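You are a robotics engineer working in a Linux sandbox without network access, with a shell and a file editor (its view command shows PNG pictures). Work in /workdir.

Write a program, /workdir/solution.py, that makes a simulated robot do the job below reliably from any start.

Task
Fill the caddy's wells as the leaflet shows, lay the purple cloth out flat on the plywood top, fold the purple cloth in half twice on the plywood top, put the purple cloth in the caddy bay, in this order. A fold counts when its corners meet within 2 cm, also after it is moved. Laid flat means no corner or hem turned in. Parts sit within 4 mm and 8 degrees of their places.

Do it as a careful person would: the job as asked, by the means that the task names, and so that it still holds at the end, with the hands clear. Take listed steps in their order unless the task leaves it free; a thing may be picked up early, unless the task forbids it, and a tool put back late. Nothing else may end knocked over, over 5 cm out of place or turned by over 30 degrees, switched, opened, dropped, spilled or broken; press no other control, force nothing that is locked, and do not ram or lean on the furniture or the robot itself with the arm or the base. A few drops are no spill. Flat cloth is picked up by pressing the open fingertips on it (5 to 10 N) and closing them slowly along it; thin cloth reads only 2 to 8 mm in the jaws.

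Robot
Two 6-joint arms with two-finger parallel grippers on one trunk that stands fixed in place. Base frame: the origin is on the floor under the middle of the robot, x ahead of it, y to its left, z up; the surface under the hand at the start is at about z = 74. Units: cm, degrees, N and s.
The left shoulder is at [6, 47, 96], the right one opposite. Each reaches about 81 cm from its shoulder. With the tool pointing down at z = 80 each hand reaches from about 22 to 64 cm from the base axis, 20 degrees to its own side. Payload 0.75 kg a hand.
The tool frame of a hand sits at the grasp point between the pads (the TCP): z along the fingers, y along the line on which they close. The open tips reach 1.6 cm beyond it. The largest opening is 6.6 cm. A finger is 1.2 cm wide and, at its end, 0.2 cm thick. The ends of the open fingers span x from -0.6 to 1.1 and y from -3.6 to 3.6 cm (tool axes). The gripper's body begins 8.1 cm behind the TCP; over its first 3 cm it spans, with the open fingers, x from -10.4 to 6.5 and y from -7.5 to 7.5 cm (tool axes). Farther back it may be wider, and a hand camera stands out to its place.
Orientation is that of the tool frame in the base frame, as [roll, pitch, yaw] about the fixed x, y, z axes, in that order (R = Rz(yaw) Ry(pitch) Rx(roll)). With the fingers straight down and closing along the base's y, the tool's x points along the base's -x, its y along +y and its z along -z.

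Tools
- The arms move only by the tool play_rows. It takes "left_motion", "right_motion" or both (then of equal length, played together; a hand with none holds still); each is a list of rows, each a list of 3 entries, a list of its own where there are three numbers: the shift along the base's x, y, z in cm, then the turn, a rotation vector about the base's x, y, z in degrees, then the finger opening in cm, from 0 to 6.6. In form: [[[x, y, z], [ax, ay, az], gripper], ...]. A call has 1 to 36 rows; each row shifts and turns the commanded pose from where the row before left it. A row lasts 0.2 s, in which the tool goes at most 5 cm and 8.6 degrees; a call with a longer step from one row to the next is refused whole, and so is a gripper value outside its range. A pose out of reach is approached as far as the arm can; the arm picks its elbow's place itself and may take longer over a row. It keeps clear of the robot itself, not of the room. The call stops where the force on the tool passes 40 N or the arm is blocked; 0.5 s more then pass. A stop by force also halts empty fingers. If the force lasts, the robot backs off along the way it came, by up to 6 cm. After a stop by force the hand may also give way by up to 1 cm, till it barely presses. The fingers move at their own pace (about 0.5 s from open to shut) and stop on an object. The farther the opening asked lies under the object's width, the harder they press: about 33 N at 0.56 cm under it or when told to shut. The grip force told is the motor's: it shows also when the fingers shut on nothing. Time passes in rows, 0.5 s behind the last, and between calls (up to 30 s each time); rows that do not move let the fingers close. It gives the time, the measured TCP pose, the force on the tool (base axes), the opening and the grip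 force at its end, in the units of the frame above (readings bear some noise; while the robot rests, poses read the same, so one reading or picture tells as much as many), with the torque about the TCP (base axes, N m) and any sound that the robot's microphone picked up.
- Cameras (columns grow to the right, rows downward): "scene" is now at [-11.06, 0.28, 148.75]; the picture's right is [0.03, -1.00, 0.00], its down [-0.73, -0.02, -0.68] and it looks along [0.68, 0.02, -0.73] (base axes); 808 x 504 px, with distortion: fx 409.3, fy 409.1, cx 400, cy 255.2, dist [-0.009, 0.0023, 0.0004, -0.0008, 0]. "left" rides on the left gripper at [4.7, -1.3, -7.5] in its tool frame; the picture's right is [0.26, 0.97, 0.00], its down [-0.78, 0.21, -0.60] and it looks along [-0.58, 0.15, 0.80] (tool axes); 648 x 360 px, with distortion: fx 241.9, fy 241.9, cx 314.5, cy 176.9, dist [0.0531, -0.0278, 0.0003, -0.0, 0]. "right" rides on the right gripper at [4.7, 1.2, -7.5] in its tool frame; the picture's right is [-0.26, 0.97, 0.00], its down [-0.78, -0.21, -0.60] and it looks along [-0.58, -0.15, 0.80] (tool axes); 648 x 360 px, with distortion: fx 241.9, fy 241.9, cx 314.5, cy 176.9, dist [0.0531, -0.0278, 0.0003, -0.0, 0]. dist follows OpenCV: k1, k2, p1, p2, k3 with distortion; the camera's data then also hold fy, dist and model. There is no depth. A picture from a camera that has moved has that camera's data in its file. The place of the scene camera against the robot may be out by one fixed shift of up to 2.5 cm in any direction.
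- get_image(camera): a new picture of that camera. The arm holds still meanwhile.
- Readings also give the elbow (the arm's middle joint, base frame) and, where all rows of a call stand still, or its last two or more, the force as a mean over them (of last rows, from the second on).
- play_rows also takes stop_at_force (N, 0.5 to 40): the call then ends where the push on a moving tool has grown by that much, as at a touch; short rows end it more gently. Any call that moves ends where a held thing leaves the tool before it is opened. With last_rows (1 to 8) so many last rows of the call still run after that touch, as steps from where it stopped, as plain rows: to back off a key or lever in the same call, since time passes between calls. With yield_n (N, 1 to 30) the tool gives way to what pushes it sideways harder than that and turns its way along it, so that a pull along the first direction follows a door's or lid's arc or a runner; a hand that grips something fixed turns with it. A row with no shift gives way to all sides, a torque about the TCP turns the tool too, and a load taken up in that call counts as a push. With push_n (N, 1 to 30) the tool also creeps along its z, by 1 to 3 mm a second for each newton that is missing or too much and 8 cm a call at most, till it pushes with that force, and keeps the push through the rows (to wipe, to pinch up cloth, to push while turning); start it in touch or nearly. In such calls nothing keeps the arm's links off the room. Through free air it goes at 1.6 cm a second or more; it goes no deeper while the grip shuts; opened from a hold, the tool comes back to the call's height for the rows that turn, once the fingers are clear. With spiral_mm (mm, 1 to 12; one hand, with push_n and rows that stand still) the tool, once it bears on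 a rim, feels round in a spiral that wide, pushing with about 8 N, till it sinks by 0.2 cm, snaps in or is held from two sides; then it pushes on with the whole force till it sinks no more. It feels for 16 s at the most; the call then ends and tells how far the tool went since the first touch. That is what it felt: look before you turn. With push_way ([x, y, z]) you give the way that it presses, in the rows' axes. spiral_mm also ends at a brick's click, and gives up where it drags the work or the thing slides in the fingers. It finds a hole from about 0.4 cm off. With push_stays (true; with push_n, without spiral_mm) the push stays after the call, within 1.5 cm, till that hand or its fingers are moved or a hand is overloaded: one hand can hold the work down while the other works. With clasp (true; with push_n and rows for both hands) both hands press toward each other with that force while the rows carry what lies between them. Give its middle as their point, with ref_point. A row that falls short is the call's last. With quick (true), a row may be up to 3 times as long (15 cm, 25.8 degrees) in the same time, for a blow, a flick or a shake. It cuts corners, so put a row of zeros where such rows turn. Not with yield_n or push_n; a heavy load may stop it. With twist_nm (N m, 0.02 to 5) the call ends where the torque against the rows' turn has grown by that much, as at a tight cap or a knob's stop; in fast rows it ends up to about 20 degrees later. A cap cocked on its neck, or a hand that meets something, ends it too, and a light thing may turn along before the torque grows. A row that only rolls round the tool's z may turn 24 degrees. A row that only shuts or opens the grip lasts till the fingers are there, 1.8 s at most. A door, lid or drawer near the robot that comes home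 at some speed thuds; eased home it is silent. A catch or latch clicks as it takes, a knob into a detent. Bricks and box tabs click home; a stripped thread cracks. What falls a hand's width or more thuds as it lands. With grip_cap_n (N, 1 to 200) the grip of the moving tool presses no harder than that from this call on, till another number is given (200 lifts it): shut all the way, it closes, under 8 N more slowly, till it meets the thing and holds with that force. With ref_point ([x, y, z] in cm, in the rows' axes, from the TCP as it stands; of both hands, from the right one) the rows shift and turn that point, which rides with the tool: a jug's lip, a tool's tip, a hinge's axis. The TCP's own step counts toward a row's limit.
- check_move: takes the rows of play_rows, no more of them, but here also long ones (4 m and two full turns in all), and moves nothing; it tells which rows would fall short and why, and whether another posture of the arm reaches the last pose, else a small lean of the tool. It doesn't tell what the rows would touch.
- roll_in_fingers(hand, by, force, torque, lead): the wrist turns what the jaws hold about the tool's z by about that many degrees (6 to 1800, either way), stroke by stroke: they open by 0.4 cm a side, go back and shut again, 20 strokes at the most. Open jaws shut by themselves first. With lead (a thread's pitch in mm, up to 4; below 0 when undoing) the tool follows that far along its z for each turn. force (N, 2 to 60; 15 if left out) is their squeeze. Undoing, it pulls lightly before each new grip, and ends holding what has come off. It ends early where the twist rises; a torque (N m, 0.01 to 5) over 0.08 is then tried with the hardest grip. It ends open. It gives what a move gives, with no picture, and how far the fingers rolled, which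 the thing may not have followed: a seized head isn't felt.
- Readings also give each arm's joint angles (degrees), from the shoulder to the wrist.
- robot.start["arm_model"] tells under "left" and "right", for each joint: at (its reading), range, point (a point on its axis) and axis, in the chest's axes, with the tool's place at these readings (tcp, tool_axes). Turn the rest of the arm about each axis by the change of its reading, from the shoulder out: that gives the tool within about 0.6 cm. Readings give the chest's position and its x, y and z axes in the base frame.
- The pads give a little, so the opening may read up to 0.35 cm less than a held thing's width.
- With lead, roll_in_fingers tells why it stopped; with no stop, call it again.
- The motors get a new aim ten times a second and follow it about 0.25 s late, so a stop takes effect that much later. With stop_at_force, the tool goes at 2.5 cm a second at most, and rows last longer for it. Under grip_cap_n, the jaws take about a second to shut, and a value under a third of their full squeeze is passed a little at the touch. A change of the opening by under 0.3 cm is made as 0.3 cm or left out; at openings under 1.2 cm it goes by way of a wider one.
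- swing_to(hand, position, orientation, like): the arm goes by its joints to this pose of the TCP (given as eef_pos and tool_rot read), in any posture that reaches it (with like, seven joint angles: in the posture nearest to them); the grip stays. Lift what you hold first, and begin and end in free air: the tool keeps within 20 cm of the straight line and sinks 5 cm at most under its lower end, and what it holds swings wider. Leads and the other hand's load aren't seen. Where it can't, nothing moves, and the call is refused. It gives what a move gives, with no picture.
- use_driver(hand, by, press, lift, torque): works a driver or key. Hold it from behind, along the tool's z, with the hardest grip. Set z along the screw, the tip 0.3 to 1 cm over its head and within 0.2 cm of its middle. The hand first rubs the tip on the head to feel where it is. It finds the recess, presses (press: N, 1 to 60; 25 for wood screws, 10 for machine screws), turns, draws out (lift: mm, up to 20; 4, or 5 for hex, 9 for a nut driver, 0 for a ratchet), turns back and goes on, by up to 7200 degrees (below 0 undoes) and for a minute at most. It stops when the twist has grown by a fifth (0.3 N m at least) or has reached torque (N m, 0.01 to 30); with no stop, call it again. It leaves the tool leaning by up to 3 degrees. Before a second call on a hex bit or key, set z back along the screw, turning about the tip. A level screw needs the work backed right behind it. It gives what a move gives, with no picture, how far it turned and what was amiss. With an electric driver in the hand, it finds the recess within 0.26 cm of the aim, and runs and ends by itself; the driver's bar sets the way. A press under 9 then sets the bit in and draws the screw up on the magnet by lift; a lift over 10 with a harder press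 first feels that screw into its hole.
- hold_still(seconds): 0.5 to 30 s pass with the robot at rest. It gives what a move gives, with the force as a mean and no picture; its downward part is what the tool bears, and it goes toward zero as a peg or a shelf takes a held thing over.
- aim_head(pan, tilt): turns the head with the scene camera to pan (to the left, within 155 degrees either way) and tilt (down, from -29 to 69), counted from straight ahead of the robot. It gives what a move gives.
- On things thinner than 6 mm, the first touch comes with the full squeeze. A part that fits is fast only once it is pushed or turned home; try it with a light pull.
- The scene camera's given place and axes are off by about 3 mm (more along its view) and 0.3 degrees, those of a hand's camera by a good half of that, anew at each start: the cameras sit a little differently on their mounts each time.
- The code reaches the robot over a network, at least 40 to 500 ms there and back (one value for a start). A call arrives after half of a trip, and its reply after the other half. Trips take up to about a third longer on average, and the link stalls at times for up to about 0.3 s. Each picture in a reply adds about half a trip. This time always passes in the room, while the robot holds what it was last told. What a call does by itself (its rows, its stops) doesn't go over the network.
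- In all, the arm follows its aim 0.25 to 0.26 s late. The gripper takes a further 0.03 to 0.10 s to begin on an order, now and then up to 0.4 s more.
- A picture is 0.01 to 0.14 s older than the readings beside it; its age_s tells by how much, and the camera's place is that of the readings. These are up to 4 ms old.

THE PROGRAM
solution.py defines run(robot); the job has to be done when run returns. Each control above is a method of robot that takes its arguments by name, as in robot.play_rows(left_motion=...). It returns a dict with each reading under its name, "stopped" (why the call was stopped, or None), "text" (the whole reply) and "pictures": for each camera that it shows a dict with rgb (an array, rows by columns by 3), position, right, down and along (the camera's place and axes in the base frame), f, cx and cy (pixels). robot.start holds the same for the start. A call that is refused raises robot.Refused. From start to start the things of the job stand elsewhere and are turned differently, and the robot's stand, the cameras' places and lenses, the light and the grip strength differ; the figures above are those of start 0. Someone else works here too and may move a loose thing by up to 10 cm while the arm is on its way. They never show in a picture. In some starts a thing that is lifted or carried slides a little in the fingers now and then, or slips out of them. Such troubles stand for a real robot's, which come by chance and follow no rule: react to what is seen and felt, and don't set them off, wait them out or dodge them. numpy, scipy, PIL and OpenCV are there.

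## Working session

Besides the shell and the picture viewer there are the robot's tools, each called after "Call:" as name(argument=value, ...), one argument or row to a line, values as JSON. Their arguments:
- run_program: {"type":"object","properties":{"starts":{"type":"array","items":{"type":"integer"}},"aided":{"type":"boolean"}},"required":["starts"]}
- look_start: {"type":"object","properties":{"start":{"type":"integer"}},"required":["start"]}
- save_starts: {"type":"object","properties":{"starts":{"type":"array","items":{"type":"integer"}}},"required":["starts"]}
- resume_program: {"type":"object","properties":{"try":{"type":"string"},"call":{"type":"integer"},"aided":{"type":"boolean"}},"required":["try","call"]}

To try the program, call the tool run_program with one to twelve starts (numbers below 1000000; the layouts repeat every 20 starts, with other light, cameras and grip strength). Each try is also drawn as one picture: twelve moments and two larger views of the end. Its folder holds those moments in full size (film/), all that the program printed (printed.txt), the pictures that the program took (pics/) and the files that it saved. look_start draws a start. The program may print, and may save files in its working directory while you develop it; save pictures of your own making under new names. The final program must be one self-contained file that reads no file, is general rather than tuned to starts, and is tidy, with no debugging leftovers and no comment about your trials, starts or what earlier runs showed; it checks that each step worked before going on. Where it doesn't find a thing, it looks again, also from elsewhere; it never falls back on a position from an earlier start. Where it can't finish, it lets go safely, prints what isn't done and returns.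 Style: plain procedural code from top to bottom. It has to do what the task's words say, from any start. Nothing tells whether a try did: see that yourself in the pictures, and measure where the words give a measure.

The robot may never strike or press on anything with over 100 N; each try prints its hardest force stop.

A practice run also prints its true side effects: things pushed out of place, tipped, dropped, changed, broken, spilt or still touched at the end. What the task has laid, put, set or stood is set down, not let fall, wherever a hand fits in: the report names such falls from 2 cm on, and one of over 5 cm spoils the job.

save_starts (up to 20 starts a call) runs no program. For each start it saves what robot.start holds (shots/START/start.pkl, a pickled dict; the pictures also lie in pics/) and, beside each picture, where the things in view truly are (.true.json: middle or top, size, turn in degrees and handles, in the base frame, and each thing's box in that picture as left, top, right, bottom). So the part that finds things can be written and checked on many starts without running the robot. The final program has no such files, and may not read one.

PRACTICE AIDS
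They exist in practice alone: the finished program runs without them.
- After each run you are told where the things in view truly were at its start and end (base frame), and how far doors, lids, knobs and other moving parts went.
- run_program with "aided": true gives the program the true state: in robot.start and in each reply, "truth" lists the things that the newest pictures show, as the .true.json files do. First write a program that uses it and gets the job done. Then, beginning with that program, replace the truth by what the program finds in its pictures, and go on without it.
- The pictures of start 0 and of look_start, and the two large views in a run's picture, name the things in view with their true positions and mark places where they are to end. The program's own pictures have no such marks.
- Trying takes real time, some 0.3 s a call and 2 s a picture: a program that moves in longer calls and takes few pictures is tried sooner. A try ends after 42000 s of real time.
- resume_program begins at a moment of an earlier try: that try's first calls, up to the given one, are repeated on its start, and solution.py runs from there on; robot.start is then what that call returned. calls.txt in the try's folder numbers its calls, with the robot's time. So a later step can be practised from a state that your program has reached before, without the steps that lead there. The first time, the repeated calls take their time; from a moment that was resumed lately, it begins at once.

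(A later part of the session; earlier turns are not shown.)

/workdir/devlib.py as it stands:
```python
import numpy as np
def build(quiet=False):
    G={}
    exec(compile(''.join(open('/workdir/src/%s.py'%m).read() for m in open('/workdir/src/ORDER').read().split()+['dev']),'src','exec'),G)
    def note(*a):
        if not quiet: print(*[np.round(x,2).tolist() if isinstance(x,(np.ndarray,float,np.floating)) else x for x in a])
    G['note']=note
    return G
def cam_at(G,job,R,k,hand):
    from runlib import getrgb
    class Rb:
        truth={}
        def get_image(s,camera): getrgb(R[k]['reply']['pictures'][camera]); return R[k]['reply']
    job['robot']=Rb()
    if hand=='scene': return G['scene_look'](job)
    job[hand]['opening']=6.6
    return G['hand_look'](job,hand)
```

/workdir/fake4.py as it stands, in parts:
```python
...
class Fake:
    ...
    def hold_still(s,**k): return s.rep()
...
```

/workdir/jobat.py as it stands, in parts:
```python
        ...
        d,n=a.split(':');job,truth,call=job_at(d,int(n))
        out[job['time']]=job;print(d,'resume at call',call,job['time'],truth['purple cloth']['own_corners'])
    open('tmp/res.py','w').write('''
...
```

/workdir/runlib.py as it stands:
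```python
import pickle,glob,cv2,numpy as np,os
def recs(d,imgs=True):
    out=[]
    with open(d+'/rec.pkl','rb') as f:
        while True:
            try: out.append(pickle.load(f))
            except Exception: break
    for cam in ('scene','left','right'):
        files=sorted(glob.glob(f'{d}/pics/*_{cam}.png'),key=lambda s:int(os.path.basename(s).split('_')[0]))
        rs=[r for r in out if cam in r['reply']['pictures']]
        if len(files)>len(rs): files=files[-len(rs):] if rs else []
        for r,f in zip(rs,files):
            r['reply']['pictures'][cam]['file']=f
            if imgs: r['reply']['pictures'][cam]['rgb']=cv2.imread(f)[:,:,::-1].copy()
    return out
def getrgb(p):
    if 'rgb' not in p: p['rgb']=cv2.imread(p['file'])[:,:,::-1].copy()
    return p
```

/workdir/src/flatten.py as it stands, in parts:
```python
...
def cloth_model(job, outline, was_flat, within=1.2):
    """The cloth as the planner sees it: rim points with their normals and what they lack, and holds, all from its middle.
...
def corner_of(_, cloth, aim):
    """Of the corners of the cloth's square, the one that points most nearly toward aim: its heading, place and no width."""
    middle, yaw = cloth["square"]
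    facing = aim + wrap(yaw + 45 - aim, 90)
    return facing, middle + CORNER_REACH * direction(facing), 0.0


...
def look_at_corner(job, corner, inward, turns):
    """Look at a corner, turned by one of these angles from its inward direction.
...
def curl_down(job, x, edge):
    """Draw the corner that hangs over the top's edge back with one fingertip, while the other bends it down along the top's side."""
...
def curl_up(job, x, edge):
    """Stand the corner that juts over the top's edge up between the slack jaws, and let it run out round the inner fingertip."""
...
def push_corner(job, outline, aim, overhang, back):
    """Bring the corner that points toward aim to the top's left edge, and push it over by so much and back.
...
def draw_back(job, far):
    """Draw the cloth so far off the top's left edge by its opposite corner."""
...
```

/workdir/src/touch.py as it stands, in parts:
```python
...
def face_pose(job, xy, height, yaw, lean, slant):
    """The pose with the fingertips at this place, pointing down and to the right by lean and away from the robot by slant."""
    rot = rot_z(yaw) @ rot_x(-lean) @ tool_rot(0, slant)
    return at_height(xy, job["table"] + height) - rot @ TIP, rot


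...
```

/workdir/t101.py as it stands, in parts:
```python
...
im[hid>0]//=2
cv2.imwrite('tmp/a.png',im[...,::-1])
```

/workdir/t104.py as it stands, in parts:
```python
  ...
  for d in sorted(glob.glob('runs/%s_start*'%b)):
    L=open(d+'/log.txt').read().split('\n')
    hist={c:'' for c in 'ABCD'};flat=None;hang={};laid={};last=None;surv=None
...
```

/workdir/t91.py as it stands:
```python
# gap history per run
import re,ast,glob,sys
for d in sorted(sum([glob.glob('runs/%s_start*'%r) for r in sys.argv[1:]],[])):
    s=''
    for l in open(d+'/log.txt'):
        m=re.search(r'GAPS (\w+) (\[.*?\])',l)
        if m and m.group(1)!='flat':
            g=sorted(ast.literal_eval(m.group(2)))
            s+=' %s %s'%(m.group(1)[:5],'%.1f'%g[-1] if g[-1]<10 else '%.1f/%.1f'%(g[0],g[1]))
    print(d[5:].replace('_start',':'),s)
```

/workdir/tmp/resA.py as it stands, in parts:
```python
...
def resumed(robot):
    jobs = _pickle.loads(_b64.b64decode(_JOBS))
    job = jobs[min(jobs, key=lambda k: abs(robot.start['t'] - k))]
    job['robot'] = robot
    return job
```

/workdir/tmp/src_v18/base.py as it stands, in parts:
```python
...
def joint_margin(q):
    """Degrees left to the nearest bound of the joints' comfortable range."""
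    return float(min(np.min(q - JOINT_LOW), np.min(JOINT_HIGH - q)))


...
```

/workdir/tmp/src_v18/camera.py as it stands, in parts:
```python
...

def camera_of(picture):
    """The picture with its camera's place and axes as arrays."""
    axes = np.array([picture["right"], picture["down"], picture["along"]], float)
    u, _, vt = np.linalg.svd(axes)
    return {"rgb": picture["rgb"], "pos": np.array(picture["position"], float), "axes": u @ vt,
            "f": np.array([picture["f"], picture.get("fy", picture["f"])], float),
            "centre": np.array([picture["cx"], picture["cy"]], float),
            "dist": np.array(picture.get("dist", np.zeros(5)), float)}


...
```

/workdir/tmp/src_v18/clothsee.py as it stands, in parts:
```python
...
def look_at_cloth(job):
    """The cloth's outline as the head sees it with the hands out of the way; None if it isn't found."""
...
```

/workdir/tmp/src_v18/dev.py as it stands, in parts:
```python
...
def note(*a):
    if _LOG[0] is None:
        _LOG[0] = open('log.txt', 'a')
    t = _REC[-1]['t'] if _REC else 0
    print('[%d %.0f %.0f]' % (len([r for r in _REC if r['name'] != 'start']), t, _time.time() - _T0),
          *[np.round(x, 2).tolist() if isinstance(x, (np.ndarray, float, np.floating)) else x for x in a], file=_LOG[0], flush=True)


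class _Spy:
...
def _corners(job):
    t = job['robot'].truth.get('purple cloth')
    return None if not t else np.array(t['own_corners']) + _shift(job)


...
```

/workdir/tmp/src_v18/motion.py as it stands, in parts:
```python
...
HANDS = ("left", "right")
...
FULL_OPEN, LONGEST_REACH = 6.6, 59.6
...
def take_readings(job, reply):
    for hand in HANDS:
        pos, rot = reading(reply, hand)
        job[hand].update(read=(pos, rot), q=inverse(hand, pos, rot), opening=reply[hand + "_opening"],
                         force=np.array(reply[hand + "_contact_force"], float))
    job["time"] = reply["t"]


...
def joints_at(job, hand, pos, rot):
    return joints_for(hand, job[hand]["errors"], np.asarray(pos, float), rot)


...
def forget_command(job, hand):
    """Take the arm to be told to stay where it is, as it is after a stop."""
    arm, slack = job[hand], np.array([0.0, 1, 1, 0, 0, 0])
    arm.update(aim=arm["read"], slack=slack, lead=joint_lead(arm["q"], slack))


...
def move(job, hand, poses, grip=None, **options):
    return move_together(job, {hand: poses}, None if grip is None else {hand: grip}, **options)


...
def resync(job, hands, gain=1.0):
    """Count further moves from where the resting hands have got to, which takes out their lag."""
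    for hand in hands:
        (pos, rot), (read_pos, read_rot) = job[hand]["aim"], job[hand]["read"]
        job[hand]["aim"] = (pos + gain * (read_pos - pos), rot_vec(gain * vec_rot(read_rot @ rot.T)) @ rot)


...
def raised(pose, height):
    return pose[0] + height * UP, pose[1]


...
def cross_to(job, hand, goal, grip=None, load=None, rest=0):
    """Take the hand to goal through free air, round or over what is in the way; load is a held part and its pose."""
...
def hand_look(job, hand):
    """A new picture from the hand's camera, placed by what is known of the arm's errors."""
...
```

```bash
cd /workdir && sed -n 1,140p src/motion.py | grep -n "^def \|\"\"\"" | head -60 && cat > exp_u3.py <<'EOF'


DEV_LIMIT = 3000


def _state(job, tag):
    c = _corners(job)
    note('STATE', tag, 'sides', np.linalg.norm(c - np.roll(c, -1, 0), axis=1).round(1), 'diag', np.linalg.norm(c[:2, :2] - c[2:, :2], axis=1).round(1), 'z', (c[:, 2] - 74.1).round(1))


def _profile(job, x, edge, tag):
    spot = np.array([x, edge])
    poses = [face_pose(job, spot + [-4, 6.5], 1.0, 0, lean, slant) for slant in (45, 35, 25, 15) for lean in (75, 60, 45)]
    pose = max(poses, key=lambda p: min(joint_margin(joints_at(job, 'left', *p)), 2))
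    cross_to(job, 'left', pose, FULL_OPEN, rest=2)
    resync(job, ['left'])
    hand_look(job, 'left')
    c = _corners(job)
    k = np.argmax(c[:, 1])
    note('PROFILE', tag, 'ABCD'[k], c[k] - [x, edge, 74.1], 'diag', np.linalg.norm(c[k] - c[(k + 2) % 4]), 'opposite', c[(k + 2) % 4] - [x, edge, 74.1])
    move(job, 'left', [raised(pose, 8)])


def run(robot):
    global DEV_LIMIT
    robot = _Spy(robot)
    first = robot.hold_still(seconds=0.5)
    job = resumed(robot)
    take_readings(job, first)
    for hand in HANDS:
        forget_command(job, hand)
    job['v'] = dict(lean=10, gap=0.5)
    outline = look_at_cloth(job)
    _state(job, 'before')
    pushed = push_corner(job, outline, 90, 3.3, 0)
    _profile(job, *pushed[:2], 'tucked')
    draw_back(job, 8)
    pushed = push_corner(job, look_at_cloth(job), 90, 7.0, 2.3)
    curl_down(job, *pushed[:2])
    draw_back(job, 12)
    pushed = push_corner(job, look_at_cloth(job), 90, 3.3, 0)
    _state(job, 'opened')
    _profile(job, *pushed[:2], 'opened')
    for gap, lean in ((1.1, 10), (0.8, 10), (0.8, -15)):
        job['v'] = dict(lean=lean, gap=gap)
        curl_up(job, *pushed[:2])
        _profile(job, *pushed[:2], 'gap %.1f lean %d' % (gap, lean))
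        c = _corners(job)
        if c[:, 2].min() < 70.5: break
    draw_back(job, 8)
    outline = look_at_cloth(job)
    _state(job, 'after')
    aim, place, _ = corner_of(outline, cloth_model(job, outline, False, 0.8), 90)
    look_at_corner(job, place, aim + 180, (180, 165, 195))
    look_at_corner(job, place, aim + 180, range(-90, 91, 15))
EOF
./mk.sh tmp/resA.py exp_u3.py
```

```text
11:def take_readings(job, reply):
19:def new_job(robot):
32:def tool_pose(job, hand):
36:def aimed_pose(job, hand):
40:def joints_at(job, hand, pos, rot):
44:def joint_lead(q, slack):
45:    """How far beyond q the joints must be told to go, against their load and their friction; slack is the way each last turned."""
52:def forget_command(job, hand):
53:    """Take the arm to be told to stay where it is, as it is after a stop."""
58:def led_rows(arm, hand, rows, moving):
59:    """The rows to send so that the arm follows the given ones, each with the arm's state after it.
61:    A move gets one more row in front, which takes up the joints' friction."""
85:def play_together(job, motions, **options):
86:    """Play rows on one or both hands and keep track of where they are aimed. Gives why it stopped early, or None."""
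109:def play(job, hand, rows, **options):
113:def still_rows(grip, count):
117:def leg_poses(hand, start_q, goal_q, count):
118:    """Poses along a straight line of the TCP, the tool turning as the joints would, kept within the arm's reach."""
129:def leg_rows(hand, aim, goal_q, count, grip):
134:def move_together(job, paths, grips=None, step=4.0, turn=7.5, rest=0, **options):
135:    """Take one or both tools through lists of true poses, leg by leg, with at most step cm and turn degrees a row."""
3299 solution.py
```

Call:
resume_program(
  try="044_start140",
  call=236,
  aided=true,
)

```text
start 140: the program ran to its end; ended at 611 s after 109 calls; force stops 3, the hardest at 43 N; side effects: none; picture: runs/049_start140/film.png
truly, at the start (base frame, cm): wax tin middle [55.3, -43.1, 76.4], turned 98.0 degrees; pocket lube can middle [37.5, -25.8, 79.6], turned -174.0 degrees; tyre sealant bottle middle [45.8, -27.6, 78.6], turned 15.0 degrees; chrome polish bottle middle [60.4, -29.5, 78.9], turned -147.0 degrees; visor spray bottle middle [39.7, -39.2, 79.0], turned 44.0 degrees; touch-up paint bottle middle [24.1, -35.3, 77.4], turned 37.0 degrees; spare bulb case middle [54.1, -33.9, 76.9], turned -157.0 degrees; purple cloth middle [45.8, 27.7, 75.6], its own corners [[41.9, 27.5, 74.1], [43.1, 16.3, 74.1], [39.7, 25.5, 74.1], [56.3, 39.9, 74.6]], 29% lying open; plywood top top [56.0, 0.0, 74.0], turned -90.0 degrees; caddy bay top [34.6, -10.0, 74.4], turned -90.0 degrees; care kit caddy middle [41.0, -10.0, 75.5], turned -90.0 degrees
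truly, at the end (base frame, cm): wax tin middle [54.1, -3.4, 76.8], turned 146.0 degrees; pocket lube can middle [54.4, -10.7, 80.0], turned -175.0 degrees; tyre sealant bottle middle [54.2, -17.1, 79.0], turned 90.0 degrees; chrome polish bottle middle [47.8, -3.0, 79.3], turned -90.0 degrees; visor spray bottle middle [48.0, -9.0, 79.4], turned -28.0 degrees; touch-up paint bottle middle [48.0, -13.6, 77.8], turned 109.0 degrees; spare bulb case middle [48.0, -18.0, 77.3], turned -90.0 degrees; purple cloth middle [43.9, 46.9, 74.1], its own corners [[64.8, 46.1, 74.1], [44.6, 65.3, 72.5], [23.1, 47.7, 74.1], [43.1, 25.9, 74.1]], 100% lying open; plywood top top [56.0, 0.0, 74.0], turned -90.0 degrees; caddy bay top [34.7, -9.9, 74.4], turned -90.0 degrees
```

```bash
cd /workdir; grep -E "STATE|PROFILE|FLAPS|STOPPED|CURLING|corner |true [A-D]|shoved|slid" runs/049_start140/log.txt | cut -c1-230; cat > t105.py <<'EOF'
# t105.py run : zoomed hand pictures at PROFILE / FLAPS lines, centred on the cloth's leftmost corner
import re,sys,numpy as np,cv2
from runlib import *
import devlib
G=devlib.build(True)
ims=[]
for d in sys.argv[2:]:
  d='runs/'+d;R=recs(d,False)
  for l in open(d+'/log.txt'):
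    if not re.search(sys.argv[1],l): continue
    k=int(l[1:].split()[0])
    while 'left' not in R[k]['reply']['pictures']: k-=1
    p=R[k]['reply']['pictures']['left']
    T=[t for t in R[k]['reply'].get('truth') or [] if t['name']=='purple cloth']
    if not T: continue
    c=np.array(T[0]['own_corners']);pt=c[np.argmax(c[:,1])]
    cam=G['camera_of'](getrgb(p));px=G['project'](cam,pt[None])[0];far=(pt-cam['pos'])@cam['axes'][2]
    w=int(242*12/far)
    im=cv2.getRectSubPix(cam['rgb'][:,:,::-1].astype(np.uint8).copy(),(w,w),(float(px[0]),float(px[1])))
    im=cv2.resize(im,(300,300),interpolation=cv2.INTER_CUBIC);im=np.clip(im*(220/np.percentile(im.mean(2),97)),0,255).astype(np.uint8)
    up=G['project'](cam,pt[None]+[0,0,1])[0]-px
    im=cv2.warpAffine(im,cv2.getRotationMatrix2D((150,150),np.degrees(np.arctan2(up[0],-up[1])),1),(300,300))
    cv2.putText(im,'%s %s'%(d[-3:],' '.join(l.split(']')[1].split()[:5])[:30]),(3,14),0,.45,(0,255,255),1);ims.append(im)
ims+=[np.zeros_like(ims[0])]*(-len(ims)%5)
cv2.imwrite('tmp/a.png',np.vstack([np.hstack(ims[i:i+5]) for i in range(0,len(ims),5)]))
EOF
python3 t105.py "PROFILE|FLAPS (shut|stood|run)" 049_start140
```

```text
[3 428 3] STATE before sides [27.6, 27.8, 29.5, 29.4] diag [41.8, 39.0] z [0.0, 0.0, 0.0, 0.0]
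[5 432 6] corner [43.74, 61.83] -74.17 short 1.48 view 165.0 True
[5 432 6]    true B off 2.25 high 0.0 [0.42, -2.21]
[9 441 28] shoved [-1.49, 0.79, 0.0] [0.05, -0.5] [0.94, -2.75, -0.49]
[11 446 36] STOPPED ['left'] stopped in row 17 (left hand): the force on the tool passed its limit at 43 N (the reading [(array([39.1, 62.9, 77.2]), array([5.8, 7. , 0.5]))]
[12 446 37] PROFILE tucked B [-2.38, 0.85, -1.8] diag 38.51 opposite [7.42, -36.35, 0.0]
[18 460 50] slid [0.28, 0.29, 0.19]
[23 471 60] corner [43.29, 60.8] -79.63 short 0.57 view 165.0 True
[23 471 60]    true B off 0.50 high 0.0 [-0.14, -0.48]
[27 480 77] shoved [-0.74, 0.58, 0.0] [-0.44, -0.25] [0.9, -1.98, -0.22]
[29 480 80] FLAPS over left tip [43.7, 61.7, 74.2] hold 3.92 A[21.5, -11.0, 0.0] B[-0.6, 2.5, -5.2] C[-20.4, -13.1, 0.0] D[1.7, -32.8, 0.1] top 74.7
[37 494 103] CURLING outer [43.53, 0.73, -0.8] force [8.1, 8.0, 2.8] corner [-0.67, -0.05, -4.7] edge err -0.25
[39 497 111] CURLING outer [43.48, 0.19, -1.82] force [8.2, 8.4, 2.4] corner [-1.12, 0.35, -1.6] edge err -0.25
[45 509 129] slid [0.41, 0.19, 0.23]
[50 520 138] corner [43.87, 58.79] -87.02 short 0.22 view 165.0 True
[50 520 138]    true B off 0.13 high 0.0 [-0.12, -0.06]
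[54 528 157] shoved [-0.73, 0.74, 0.0] [-0.38, -0.19] [0.56, -1.44, -0.29]
[55 530 160] STATE opened sides [28.2, 28.0, 29.6, 29.6] diag [41.9, 39.5] z [0.0, -2.2, 0.0, 0.0]
[56 534 162] STOPPED ['left'] stopped in row 17 (left hand): the force on the tool passed its limit at 40 N (the reading [(array([39.2, 62.7, 77.1]), array([5.4, 8.4, 0.5]))]
[57 534 163] PROFILE opened B [0.08, 1.35, -2.2] diag 39.56 opposite [0.08, -38.15, 0.0]
[65 544 171] FLAPS open left tip [43.8, 62.8, 73.8] hold 5.98 A[21.1, -16.6, 0.0] B[0.1, 2.1, -2.2] C[-20.8, -16.4, 0.0] D[0.1, -37.4, 0.0] top 74.6
[68 552 185] FLAPS shut left tip [43.8, 63.0, 72.6] hold 3.34 A[21.2, -16.9, 0.0] B[0.2, 1.9, -2.2] C[-20.7, -16.7, 0.0] D[0.2, -37.7, 0.0] top 74.6
[69 554 187] STOPPED ['left'] stopped in row 3 (left hand): the force on the tool passed its limit at 40 N (the readings [(array([43.8, 64.8, 73.5]), array([-8.3, -9. ,  7.2]))]
[71 554 188] FLAPS stood left tip [43.7, 63.2, 72.8] hold 3.28 A[21.2, -17.1, 0.0] B[0.3, 1.6, -2.2] C[-20.7, -16.9, 0.0] D[0.2, -37.9, 0.0] top 74.6
[72 556 192] STOPPED ['left'] stopped in row 4 (left hand): the held thing left the tool; the commanded pose is now the  [(array([44.3, 65.9, 74.4]), array([-3.4, -2.7,  1.9]))]
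[74 556 194] FLAPS run out left tip [44.2, 64.5, 73.4] hold 1.14 A[21.0, -17.5, 0.0] B[-0.0, 1.3, -0.1] C[-20.9, -16.1, 0.0] D[-0.7, -37.6, 0.0] top 74.8
[77 562 201] PROFILE gap 1.1 lean 10 B [0.58, 0.85, -2.8] diag 37.52 opposite [-0.42, -36.55, 0.0]
[84 570 208] FLAPS open left tip [43.9, 62.9, 73.7] hold 5.98 A[21.3, -15.9, 0.0] B[0.9, 1.3, -2.2] C[-20.6, -14.5, 0.0] D[-0.4, -36.0, 0.0] top 74.6
[87 573 215] FLAPS shut left tip [43.8, 63.8, 74.4] hold 0.88 A[21.4, -16.8, 0.0] B[1.2, 1.3, 0.7] C[-20.5, -15.4, 0.0] D[-0.3, -36.9, 0.0] top 75.3
[90 576 222] FLAPS stood left tip [44.0, 63.8, 74.7] hold 0.81 A[21.2, -16.8, 0.0] B[1.0, 0.4, 1.8] C[-20.7, -15.4, 0.0] D[-0.5, -36.9, 0.0] top 77.0
[93 579 228] FLAPS run out left tip [43.9, 68.4, 74.7] hold 0.81 A[21.2, -18.1, 0.0] B[1.0, 0.0, 1.5] C[-20.7, -16.5, 0.0] D[-0.5, -38.1, 0.0] top 76.7
[96 584 239] PROFILE gap 0.8 lean 10 B [1.28, 0.05, -8.1] diag 32.3 opposite [-0.72, -31.15, 0.0]
[102 596 251] slid [0.4, 0.26, 0.2]
[105 601 256] STATE after sides [27.9, 27.8, 29.6, 29.6] diag [41.7, 39.4] z [0.0, -1.6, 0.0, 0.0]
[107 606 259] corner [45.41, 66.92] -92.7 short 2.59 view 165.0 True
[107 606 259]    true B off 2.81 high -1.6 [-0.25, -2.8]
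[109 611 262] corner [45.38, 66.7] -91.88 short 1.64 view -90.0 True
[109 611 262]    true B off 2.59 high -1.6 [-0.22, -2.58]
```

View /workdir/tmp/a.png

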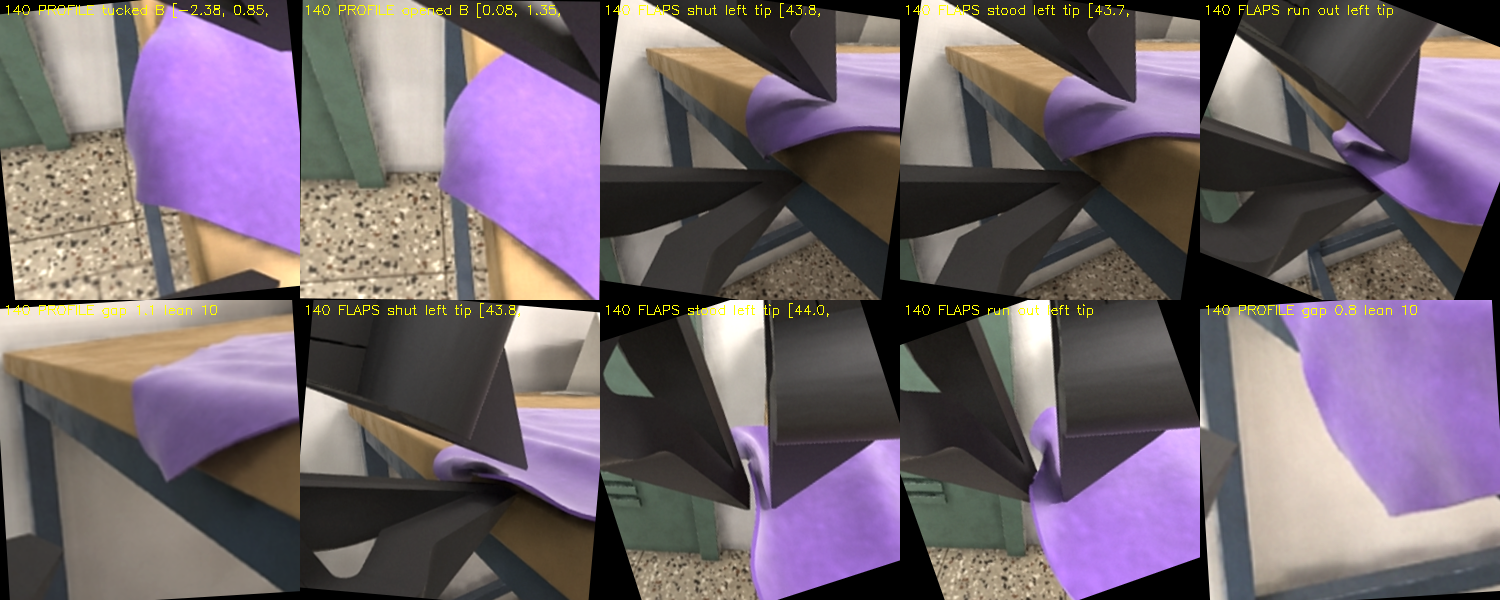

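```bash
cd /workdir && python3 t91.py 041 044 045 | cut -c1-200; for d in runs/04[145]_start*; do echo -n "$(basename $d) "; grep "FLAPS shut" $d/log.txt | sed 's/.*hold \([0-9.]*\) .*/\1/' | paste -sd' '; done
```

```text
041:101  fold1 0.4/0.7 shove 0.4/0.6 fold2 2.7 turne 2.7 turne 2.8 shove 2.7 shove 2.6 bay 2.1 end 2.1
041:102  end 3.7/9.3
041:103  fold1 1.0/1.1 shove 1.0/1.4 fold2 1.6 turne 1.6 turne 1.6 shove 1.8 shove 1.7 bay 1.7 end 1.7
041:107  fold1 0.7/2.3 shove 0.6/2.3 shove 0.7/2.1 fold2 1.9 turne 1.6 turne 1.6 shove 1.7 bay 0.8 end 0.8
041:108  end 7.8/9.1
041:109  fold1 0.7/0.9 shove 0.7/1.0 shove 0.8/1.1 fold2 1.1 turne 1.2 turne 1.2 shove 1.2 shove 1.1 bay 1.2 end 1.2
041:111  end 2.8/8.1
041:112  fold1 28.9/28.9 fold2 28.9/28.9 end 24.1/26.2
041:113  fold1 0.5/0.5 shove 0.6/1.1 fold2 0.8 turne 0.9 turne 0.9 shove 1.3 bay 1.0 end 1.0
041:115  fold1 0.5/2.2 shove 0.4/2.1 fold2 2.1 turne 2.3 turne 2.3 shove 2.3 shove 2.2 bay 3.1 end 3.1
041:116  fold1 0.5/0.6 shove 0.5/0.7 fold2 0.8 turne 0.7 turne 0.7 shove 0.8 shove 0.7 bay 0.8 end 0.8
041:119  fold1 0.4/0.5 shove 0.4/0.5 fold2 1.5 turne 1.4 turne 1.3 shove 1.3 shove 1.3 bay 0.8 end 0.8
044:140  fold1 0.3/1.9 shove 0.4/1.8 shove 0.4/1.9 shove 0.4/2.2 fold2 2.1 turne 2.3 turne 2.4 shove 2.5 bay 2.5 end 2.5
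044:141  fold1 0.3/0.9 fold2 0.3/0.9 fold1 0.5/1.5 fold2 0.5/1.5 fold1 0.6/1.0 shove 0.6/1.5 shove 0.5/1.5 fold2 1.1 turne 1.0 turne 1.0 shove 1.1 shove 1.0 bay 1.4 end 1.4
044:142  fold1 0.7/1.3 shove 0.7/1.3 fold2 1.3 turne 1.2 turne 1.2 shove 1.3 bay 1.5 end 1.5
044:143  fold1 0.4/1.2 shove 0.4/1.2 fold2 1.4 turne 1.3 turne 1.2 shove 1.2 shove 1.4 bay 1.1 end 1.1
044:144  fold1 0.7/0.9 shove 0.8/0.9 fold2 1.7 turne 1.6 turne 1.6 shove 1.7 shove 1.6 bay 1.3 end 1.3
044:145  fold1 0.5/2.5 shove 0.6/2.4 fold2 2.3 turne 2.2 turne 2.2 shove 2.3 bay 2.1 bay 2.1 end 2.1
044:146  fold1 0.3/0.7 shove 0.3/0.6 fold2 1.0 turne 0.9 turne 0.9 shove 1.1 shove 1.2 bay 1.1 bay 1.4 end 1.4
044:147  fold1 0.5/0.8 shove 0.5/1.1 fold2 1.6 turne 1.6 turne 1.5 shove 1.6 shove 1.5 bay 0.9 end 0.9
044:148  fold1 0.4/0.8 shove 0.4/0.7 fold2 1.3 turne 1.3 turne 1.2 shove 1.3 bay 1.0 end 1.0
044:149  fold1 0.8/0.8 shove 0.8/1.0 fold2 0.9 turne 1.3 turne 1.5 shove 2.0 shove 2.0 bay 2.2 end 2.2
044:150  fold1 0.3/1.6 shove 0.2/1.6 fold2 1.5 turne 1.5 turne 1.3 shove 1.2 shove 1.6 bay 1.2 end 1.2
044:151  end 5.7/17.9
045:152  surve 28.5/29.1 fold1 0.8/0.9 shove 0.8/0.8 fold2 1.4 turne 1.3 turne 1.3 shove 1.4 shove 1.4 bay 1.0 end 1.0
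045:153  surve 28.8/29.1 fold1 0.3/0.5 shove 0.4/0.7 fold2 0.9 turne 1.2 turne 1.0 shove 1.2 bay 1.3 end 1.3
045:154  surve 29.1/29.4 surve 28.6/28.9 fold1 0.7/2.6 shove 0.9/2.6 fold2 2.7 turne 2.8 turne 3.0 shove 3.2 bay 3.7 end 3.7
045:155  surve 29.1/29.2 fold1 0.2/2.0 shove 0.2/2.2 fold2 2.5 turne 2.3 turne 2.1 shove 2.1 bay 2.6 end 2.6
045:156  surve 28.9/29.2 fold1 0.6/0.6 shove 0.6/0.7 fold2 0.9 turne 0.9 turne 0.8 shove 1.4 shove 1.3 bay 1.3 end 1.3
045:157  surve 28.5/28.9 fold1 0.3/0.7 shove 0.2/0.7 fold2 3.1 turne 3.1 turne 3.2 shove 3.7 bay 3.4 end 3.4
045:158  surve 29.1/29.2 fold1 0.6/2.5 shove 0.7/2.5 shove 0.7/2.4 fold2 3.2 turne 3.1 turne 3.1 shove 3.0 bay 2.5 end 2.5
045:159  surve 28.8/29.1 fold1 0.5/0.5 shove 0.5/0.5 fold2 1.4 turne 1.3 turne 1.2 shove 1.3 shove 2.0 bay 1.8 end 1.8
045:160  surve 28.9/29.0 surve 28.9/29.0 surve 28.6/28.7 fold1 0.6/0.7 shove 0.6/1.1 fold2 1.7 turne 1.5 turne 1.6 shove 2.5 shove 2.1 bay 1.9 end 1.9
045:161  surve 29.2/29.5 fold1 0.5/0.8 shove 0.4/0.7 fold2 1.2 turne 0.9 turne 0.9 shove 0.9 shove 0.8 bay 0.8 end 0.8
045:162  surve 29.3/29.5 fold1 0.4/1.0 shove 0.4/1.0 fold2 1.1 turne 0.8 turne 0.8 shove 1.0 shove 0.9 bay 0.8 end 0.8
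045:163  surve 28.5/29.2 fold1 0.4/0.7 shove 0.4/1.1 fold2 1.4 turne 1.4 turne 1.3 shove 1.3 bay 2.5 end 2.5
041_start101 0.23 0.39
041_start102 
041_start103 0.32 0.45
041_start107 0.24 0.4
041_start108 
041_start109 0.25 0.4
041_start111 
041_start112 
041_start113 0.25 0.38
041_start115 0.22 0.41
041_start116 0.24 0.37
041_start119 0.23 0.38
044_start140 0.24 0.37
044_start141 0.24 0.4
044_start142 0.22 0.38
044_start143 0.27 0.55
044_start144 0.24 0.39
044_start145 0.32 0.65
044_start146 0.25 0.39
044_start147 0.23 0.36
044_start148 0.26 0.38
044_start149 0.26 0.46
044_start150 0.24 0.38
044_start151 
045_start152 0.24 0.41
045_start153 0.27 0.39
045_start154 0.22 0.41
045_start155 0.34 0.39
045_start156 0.23 0.39
045_start157 0.31 0.4
045_start158 0.26 0.41
045_start159 0.24 0.39
045_start160 0.28 0.39
045_start161 0.26 0.42
045_start162 0.25 0.39
045_start163 0.23 0.42
```

```bash
cd /workdir && python3 t105.py "FLAPS (open|shut)" 044_start140 045_start155 045_start159 045_start163 045_start157
```

```text
(no output)
```

View /workdir/tmp/a.png

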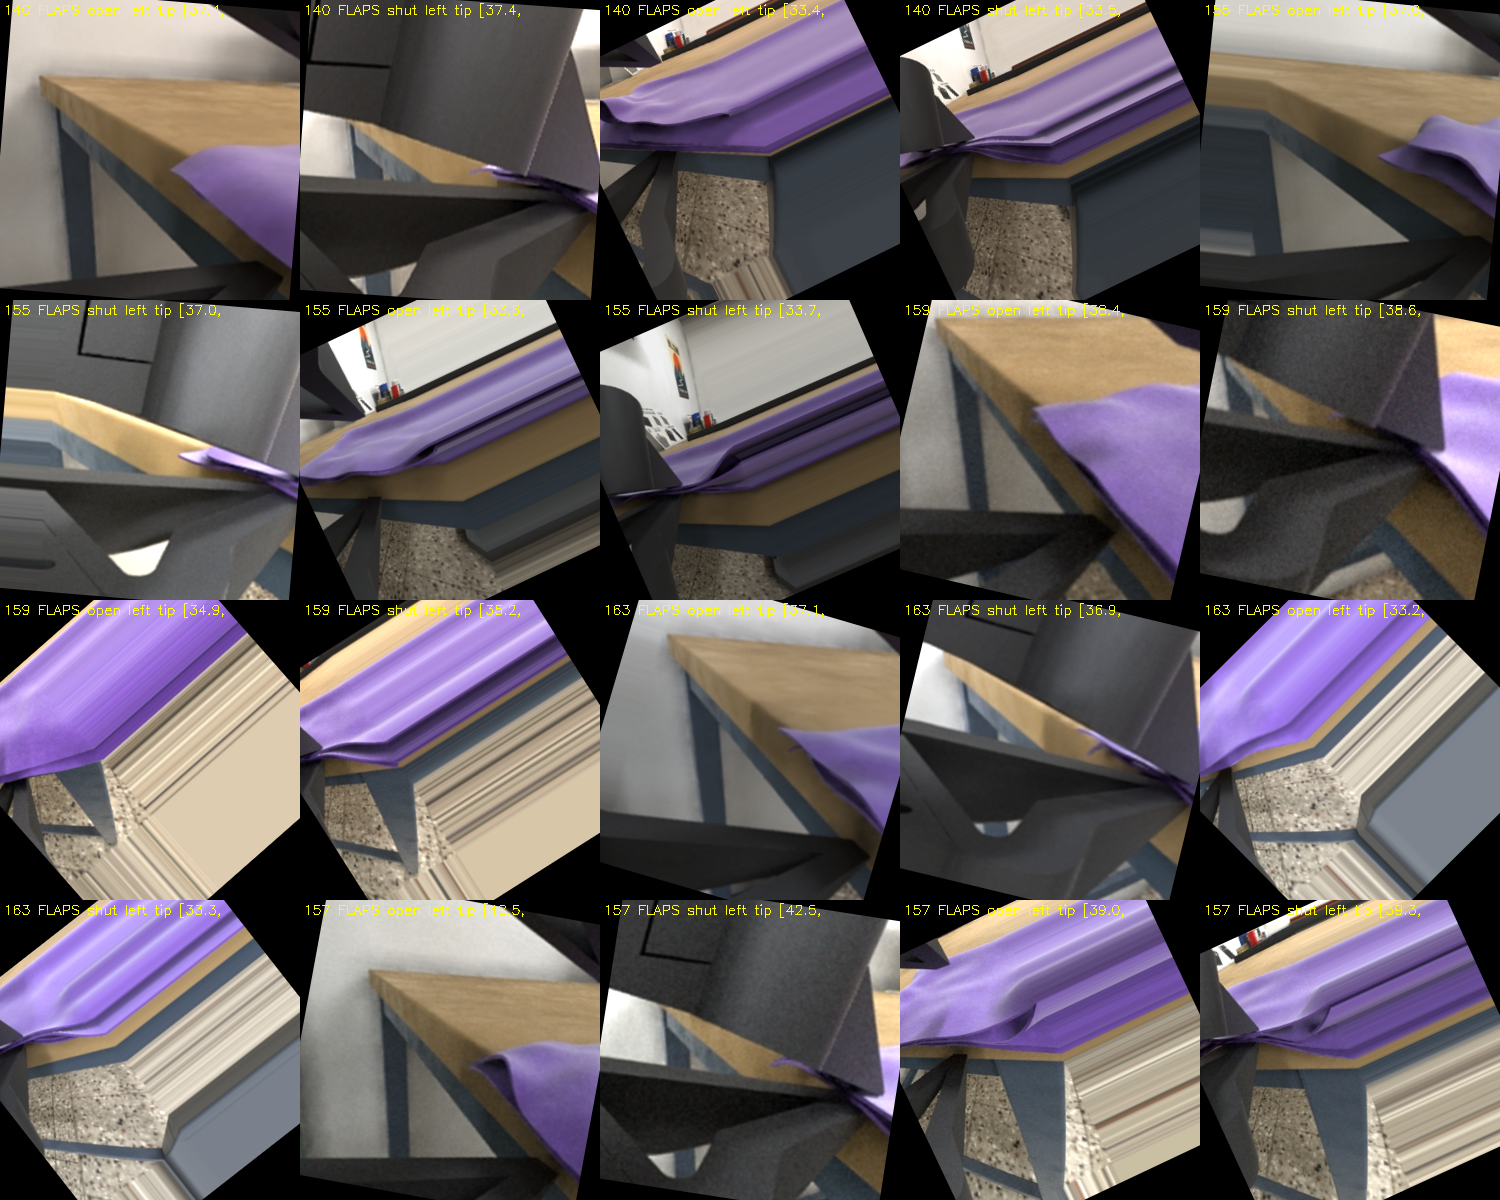

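```bash
cd /workdir && for d in runs/0[34]*_start*; do [ -f $d/log.txt ] && awk -v d=$d '/GAPS fold2/{f=1;g=$0} f&&/\] lay \[/{n++} END{if(n)print d,n,substr(g,1,90)}' $d/log.txt; done; cat runs/045_start155/solution.py | sed -n '/^def cross_to/,/^def /p' | head -50; sed -n '/^def arrive/,/^def /p' src/motion.py; sed -n '/^def set_grip/,/^def /p' src/motion.py
```

```text
runs/031_start47 8 [222 464 2336] GAPS fold2 [1.3, 1.1, 0.8, 0.4, 1.0, 1.5] [[41.8, 41.4, 74.5], [43.0, 41.9,
runs/031_start51 8 [191 418 1963] GAPS fold2 [1.1, 0.9, 1.9, 0.8, 1.2, 1.0] [[42.6, 41.4, 74.7], [41.8, 40.6,
runs/044_start141 9 [657 1508 2260] GAPS fold2 [0.8, 1.1, 0.5, 0.9, 0.9, 1.1] [[45.1, 36.4, 74.3], [44.9, 35.6
def cross_to(job, hand, goal, grip=None, load=None, rest=0):
    """Take the hand to goal through free air, round or over what is in the way; load is a held part and its pose."""
    points = hand_points(job[hand]["opening"] if load else FULL_OPEN)
    if load:
        points = np.vstack([points] + [load[1] + piece_corners(piece) @ load[2].T for piece in PARTS[load[0]]])
    start = aimed_pose(job, hand)
    halfway = true_pose(hand, job[hand]["errors"], (joints_at(job, hand, *start) + joints_at(job, hand, *goal)) / 2)
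    best = (-np.inf,)
    for back, up, ends in ((0, 0, 0), (0, 2, 0), (0, 3, 2), (5, 3, 0), (4, 8, 4), (10, 4, 0), (10, 10, 7), (16, 8, 3)):
        middle = (np.maximum(halfway[0] + [-back, 0, up], [24, -np.inf, 0]), halfway[1])
        stops = [start] + [raised(start, ends)] * (ends > 0) + [middle] * (up > 0) + [raised(goal, ends)] * (ends > 0) + [goal]
        poses = [pose for a, b in zip(stops, stops[1:]) for pose in joint_path(job, hand, a, b)]
        margin = path_margin(job, [start] + poses, points, load and load[0]) - 0.01 * (back + up + ends)
        best = max(best, (margin, poses), key=lambda choice: choice[0])
        if margin > -0.05:
            break
    if up: note("cross", hand, back, up, best[0])  # DEV
    return move(job, hand, best[1], grip, step=4.8, turn=8.3, rest=rest)


def park(job, hand):
def arrive(job, poses, tolerance, tries=3, **options):
    """Bring the hands to these poses, correcting until they are within tolerance of them in the level."""
    for _ in range(tries):
        stopped = move_together(job, {hand: [pose] for hand, pose in poses.items()}, rest=2, **options)
        miss = max(np.linalg.norm((tool_pose(job, hand)[0] - pose[0])[:2]) for hand, pose in poses.items())
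        note("arrive", [(tool_pose(job, hand)[0] - pose[0]).round(2).tolist() for hand, pose in poses.items()])
        resync(job, poses, 0.8)
        if miss < tolerance or stopped:
            break
    return miss


def raised(pose, height):
def set_grip(job, hand, grip, rows=2, **options):
    return play(job, hand, still_rows(grip, rows), **options)


def resync(job, hands, gain=1.0):
```

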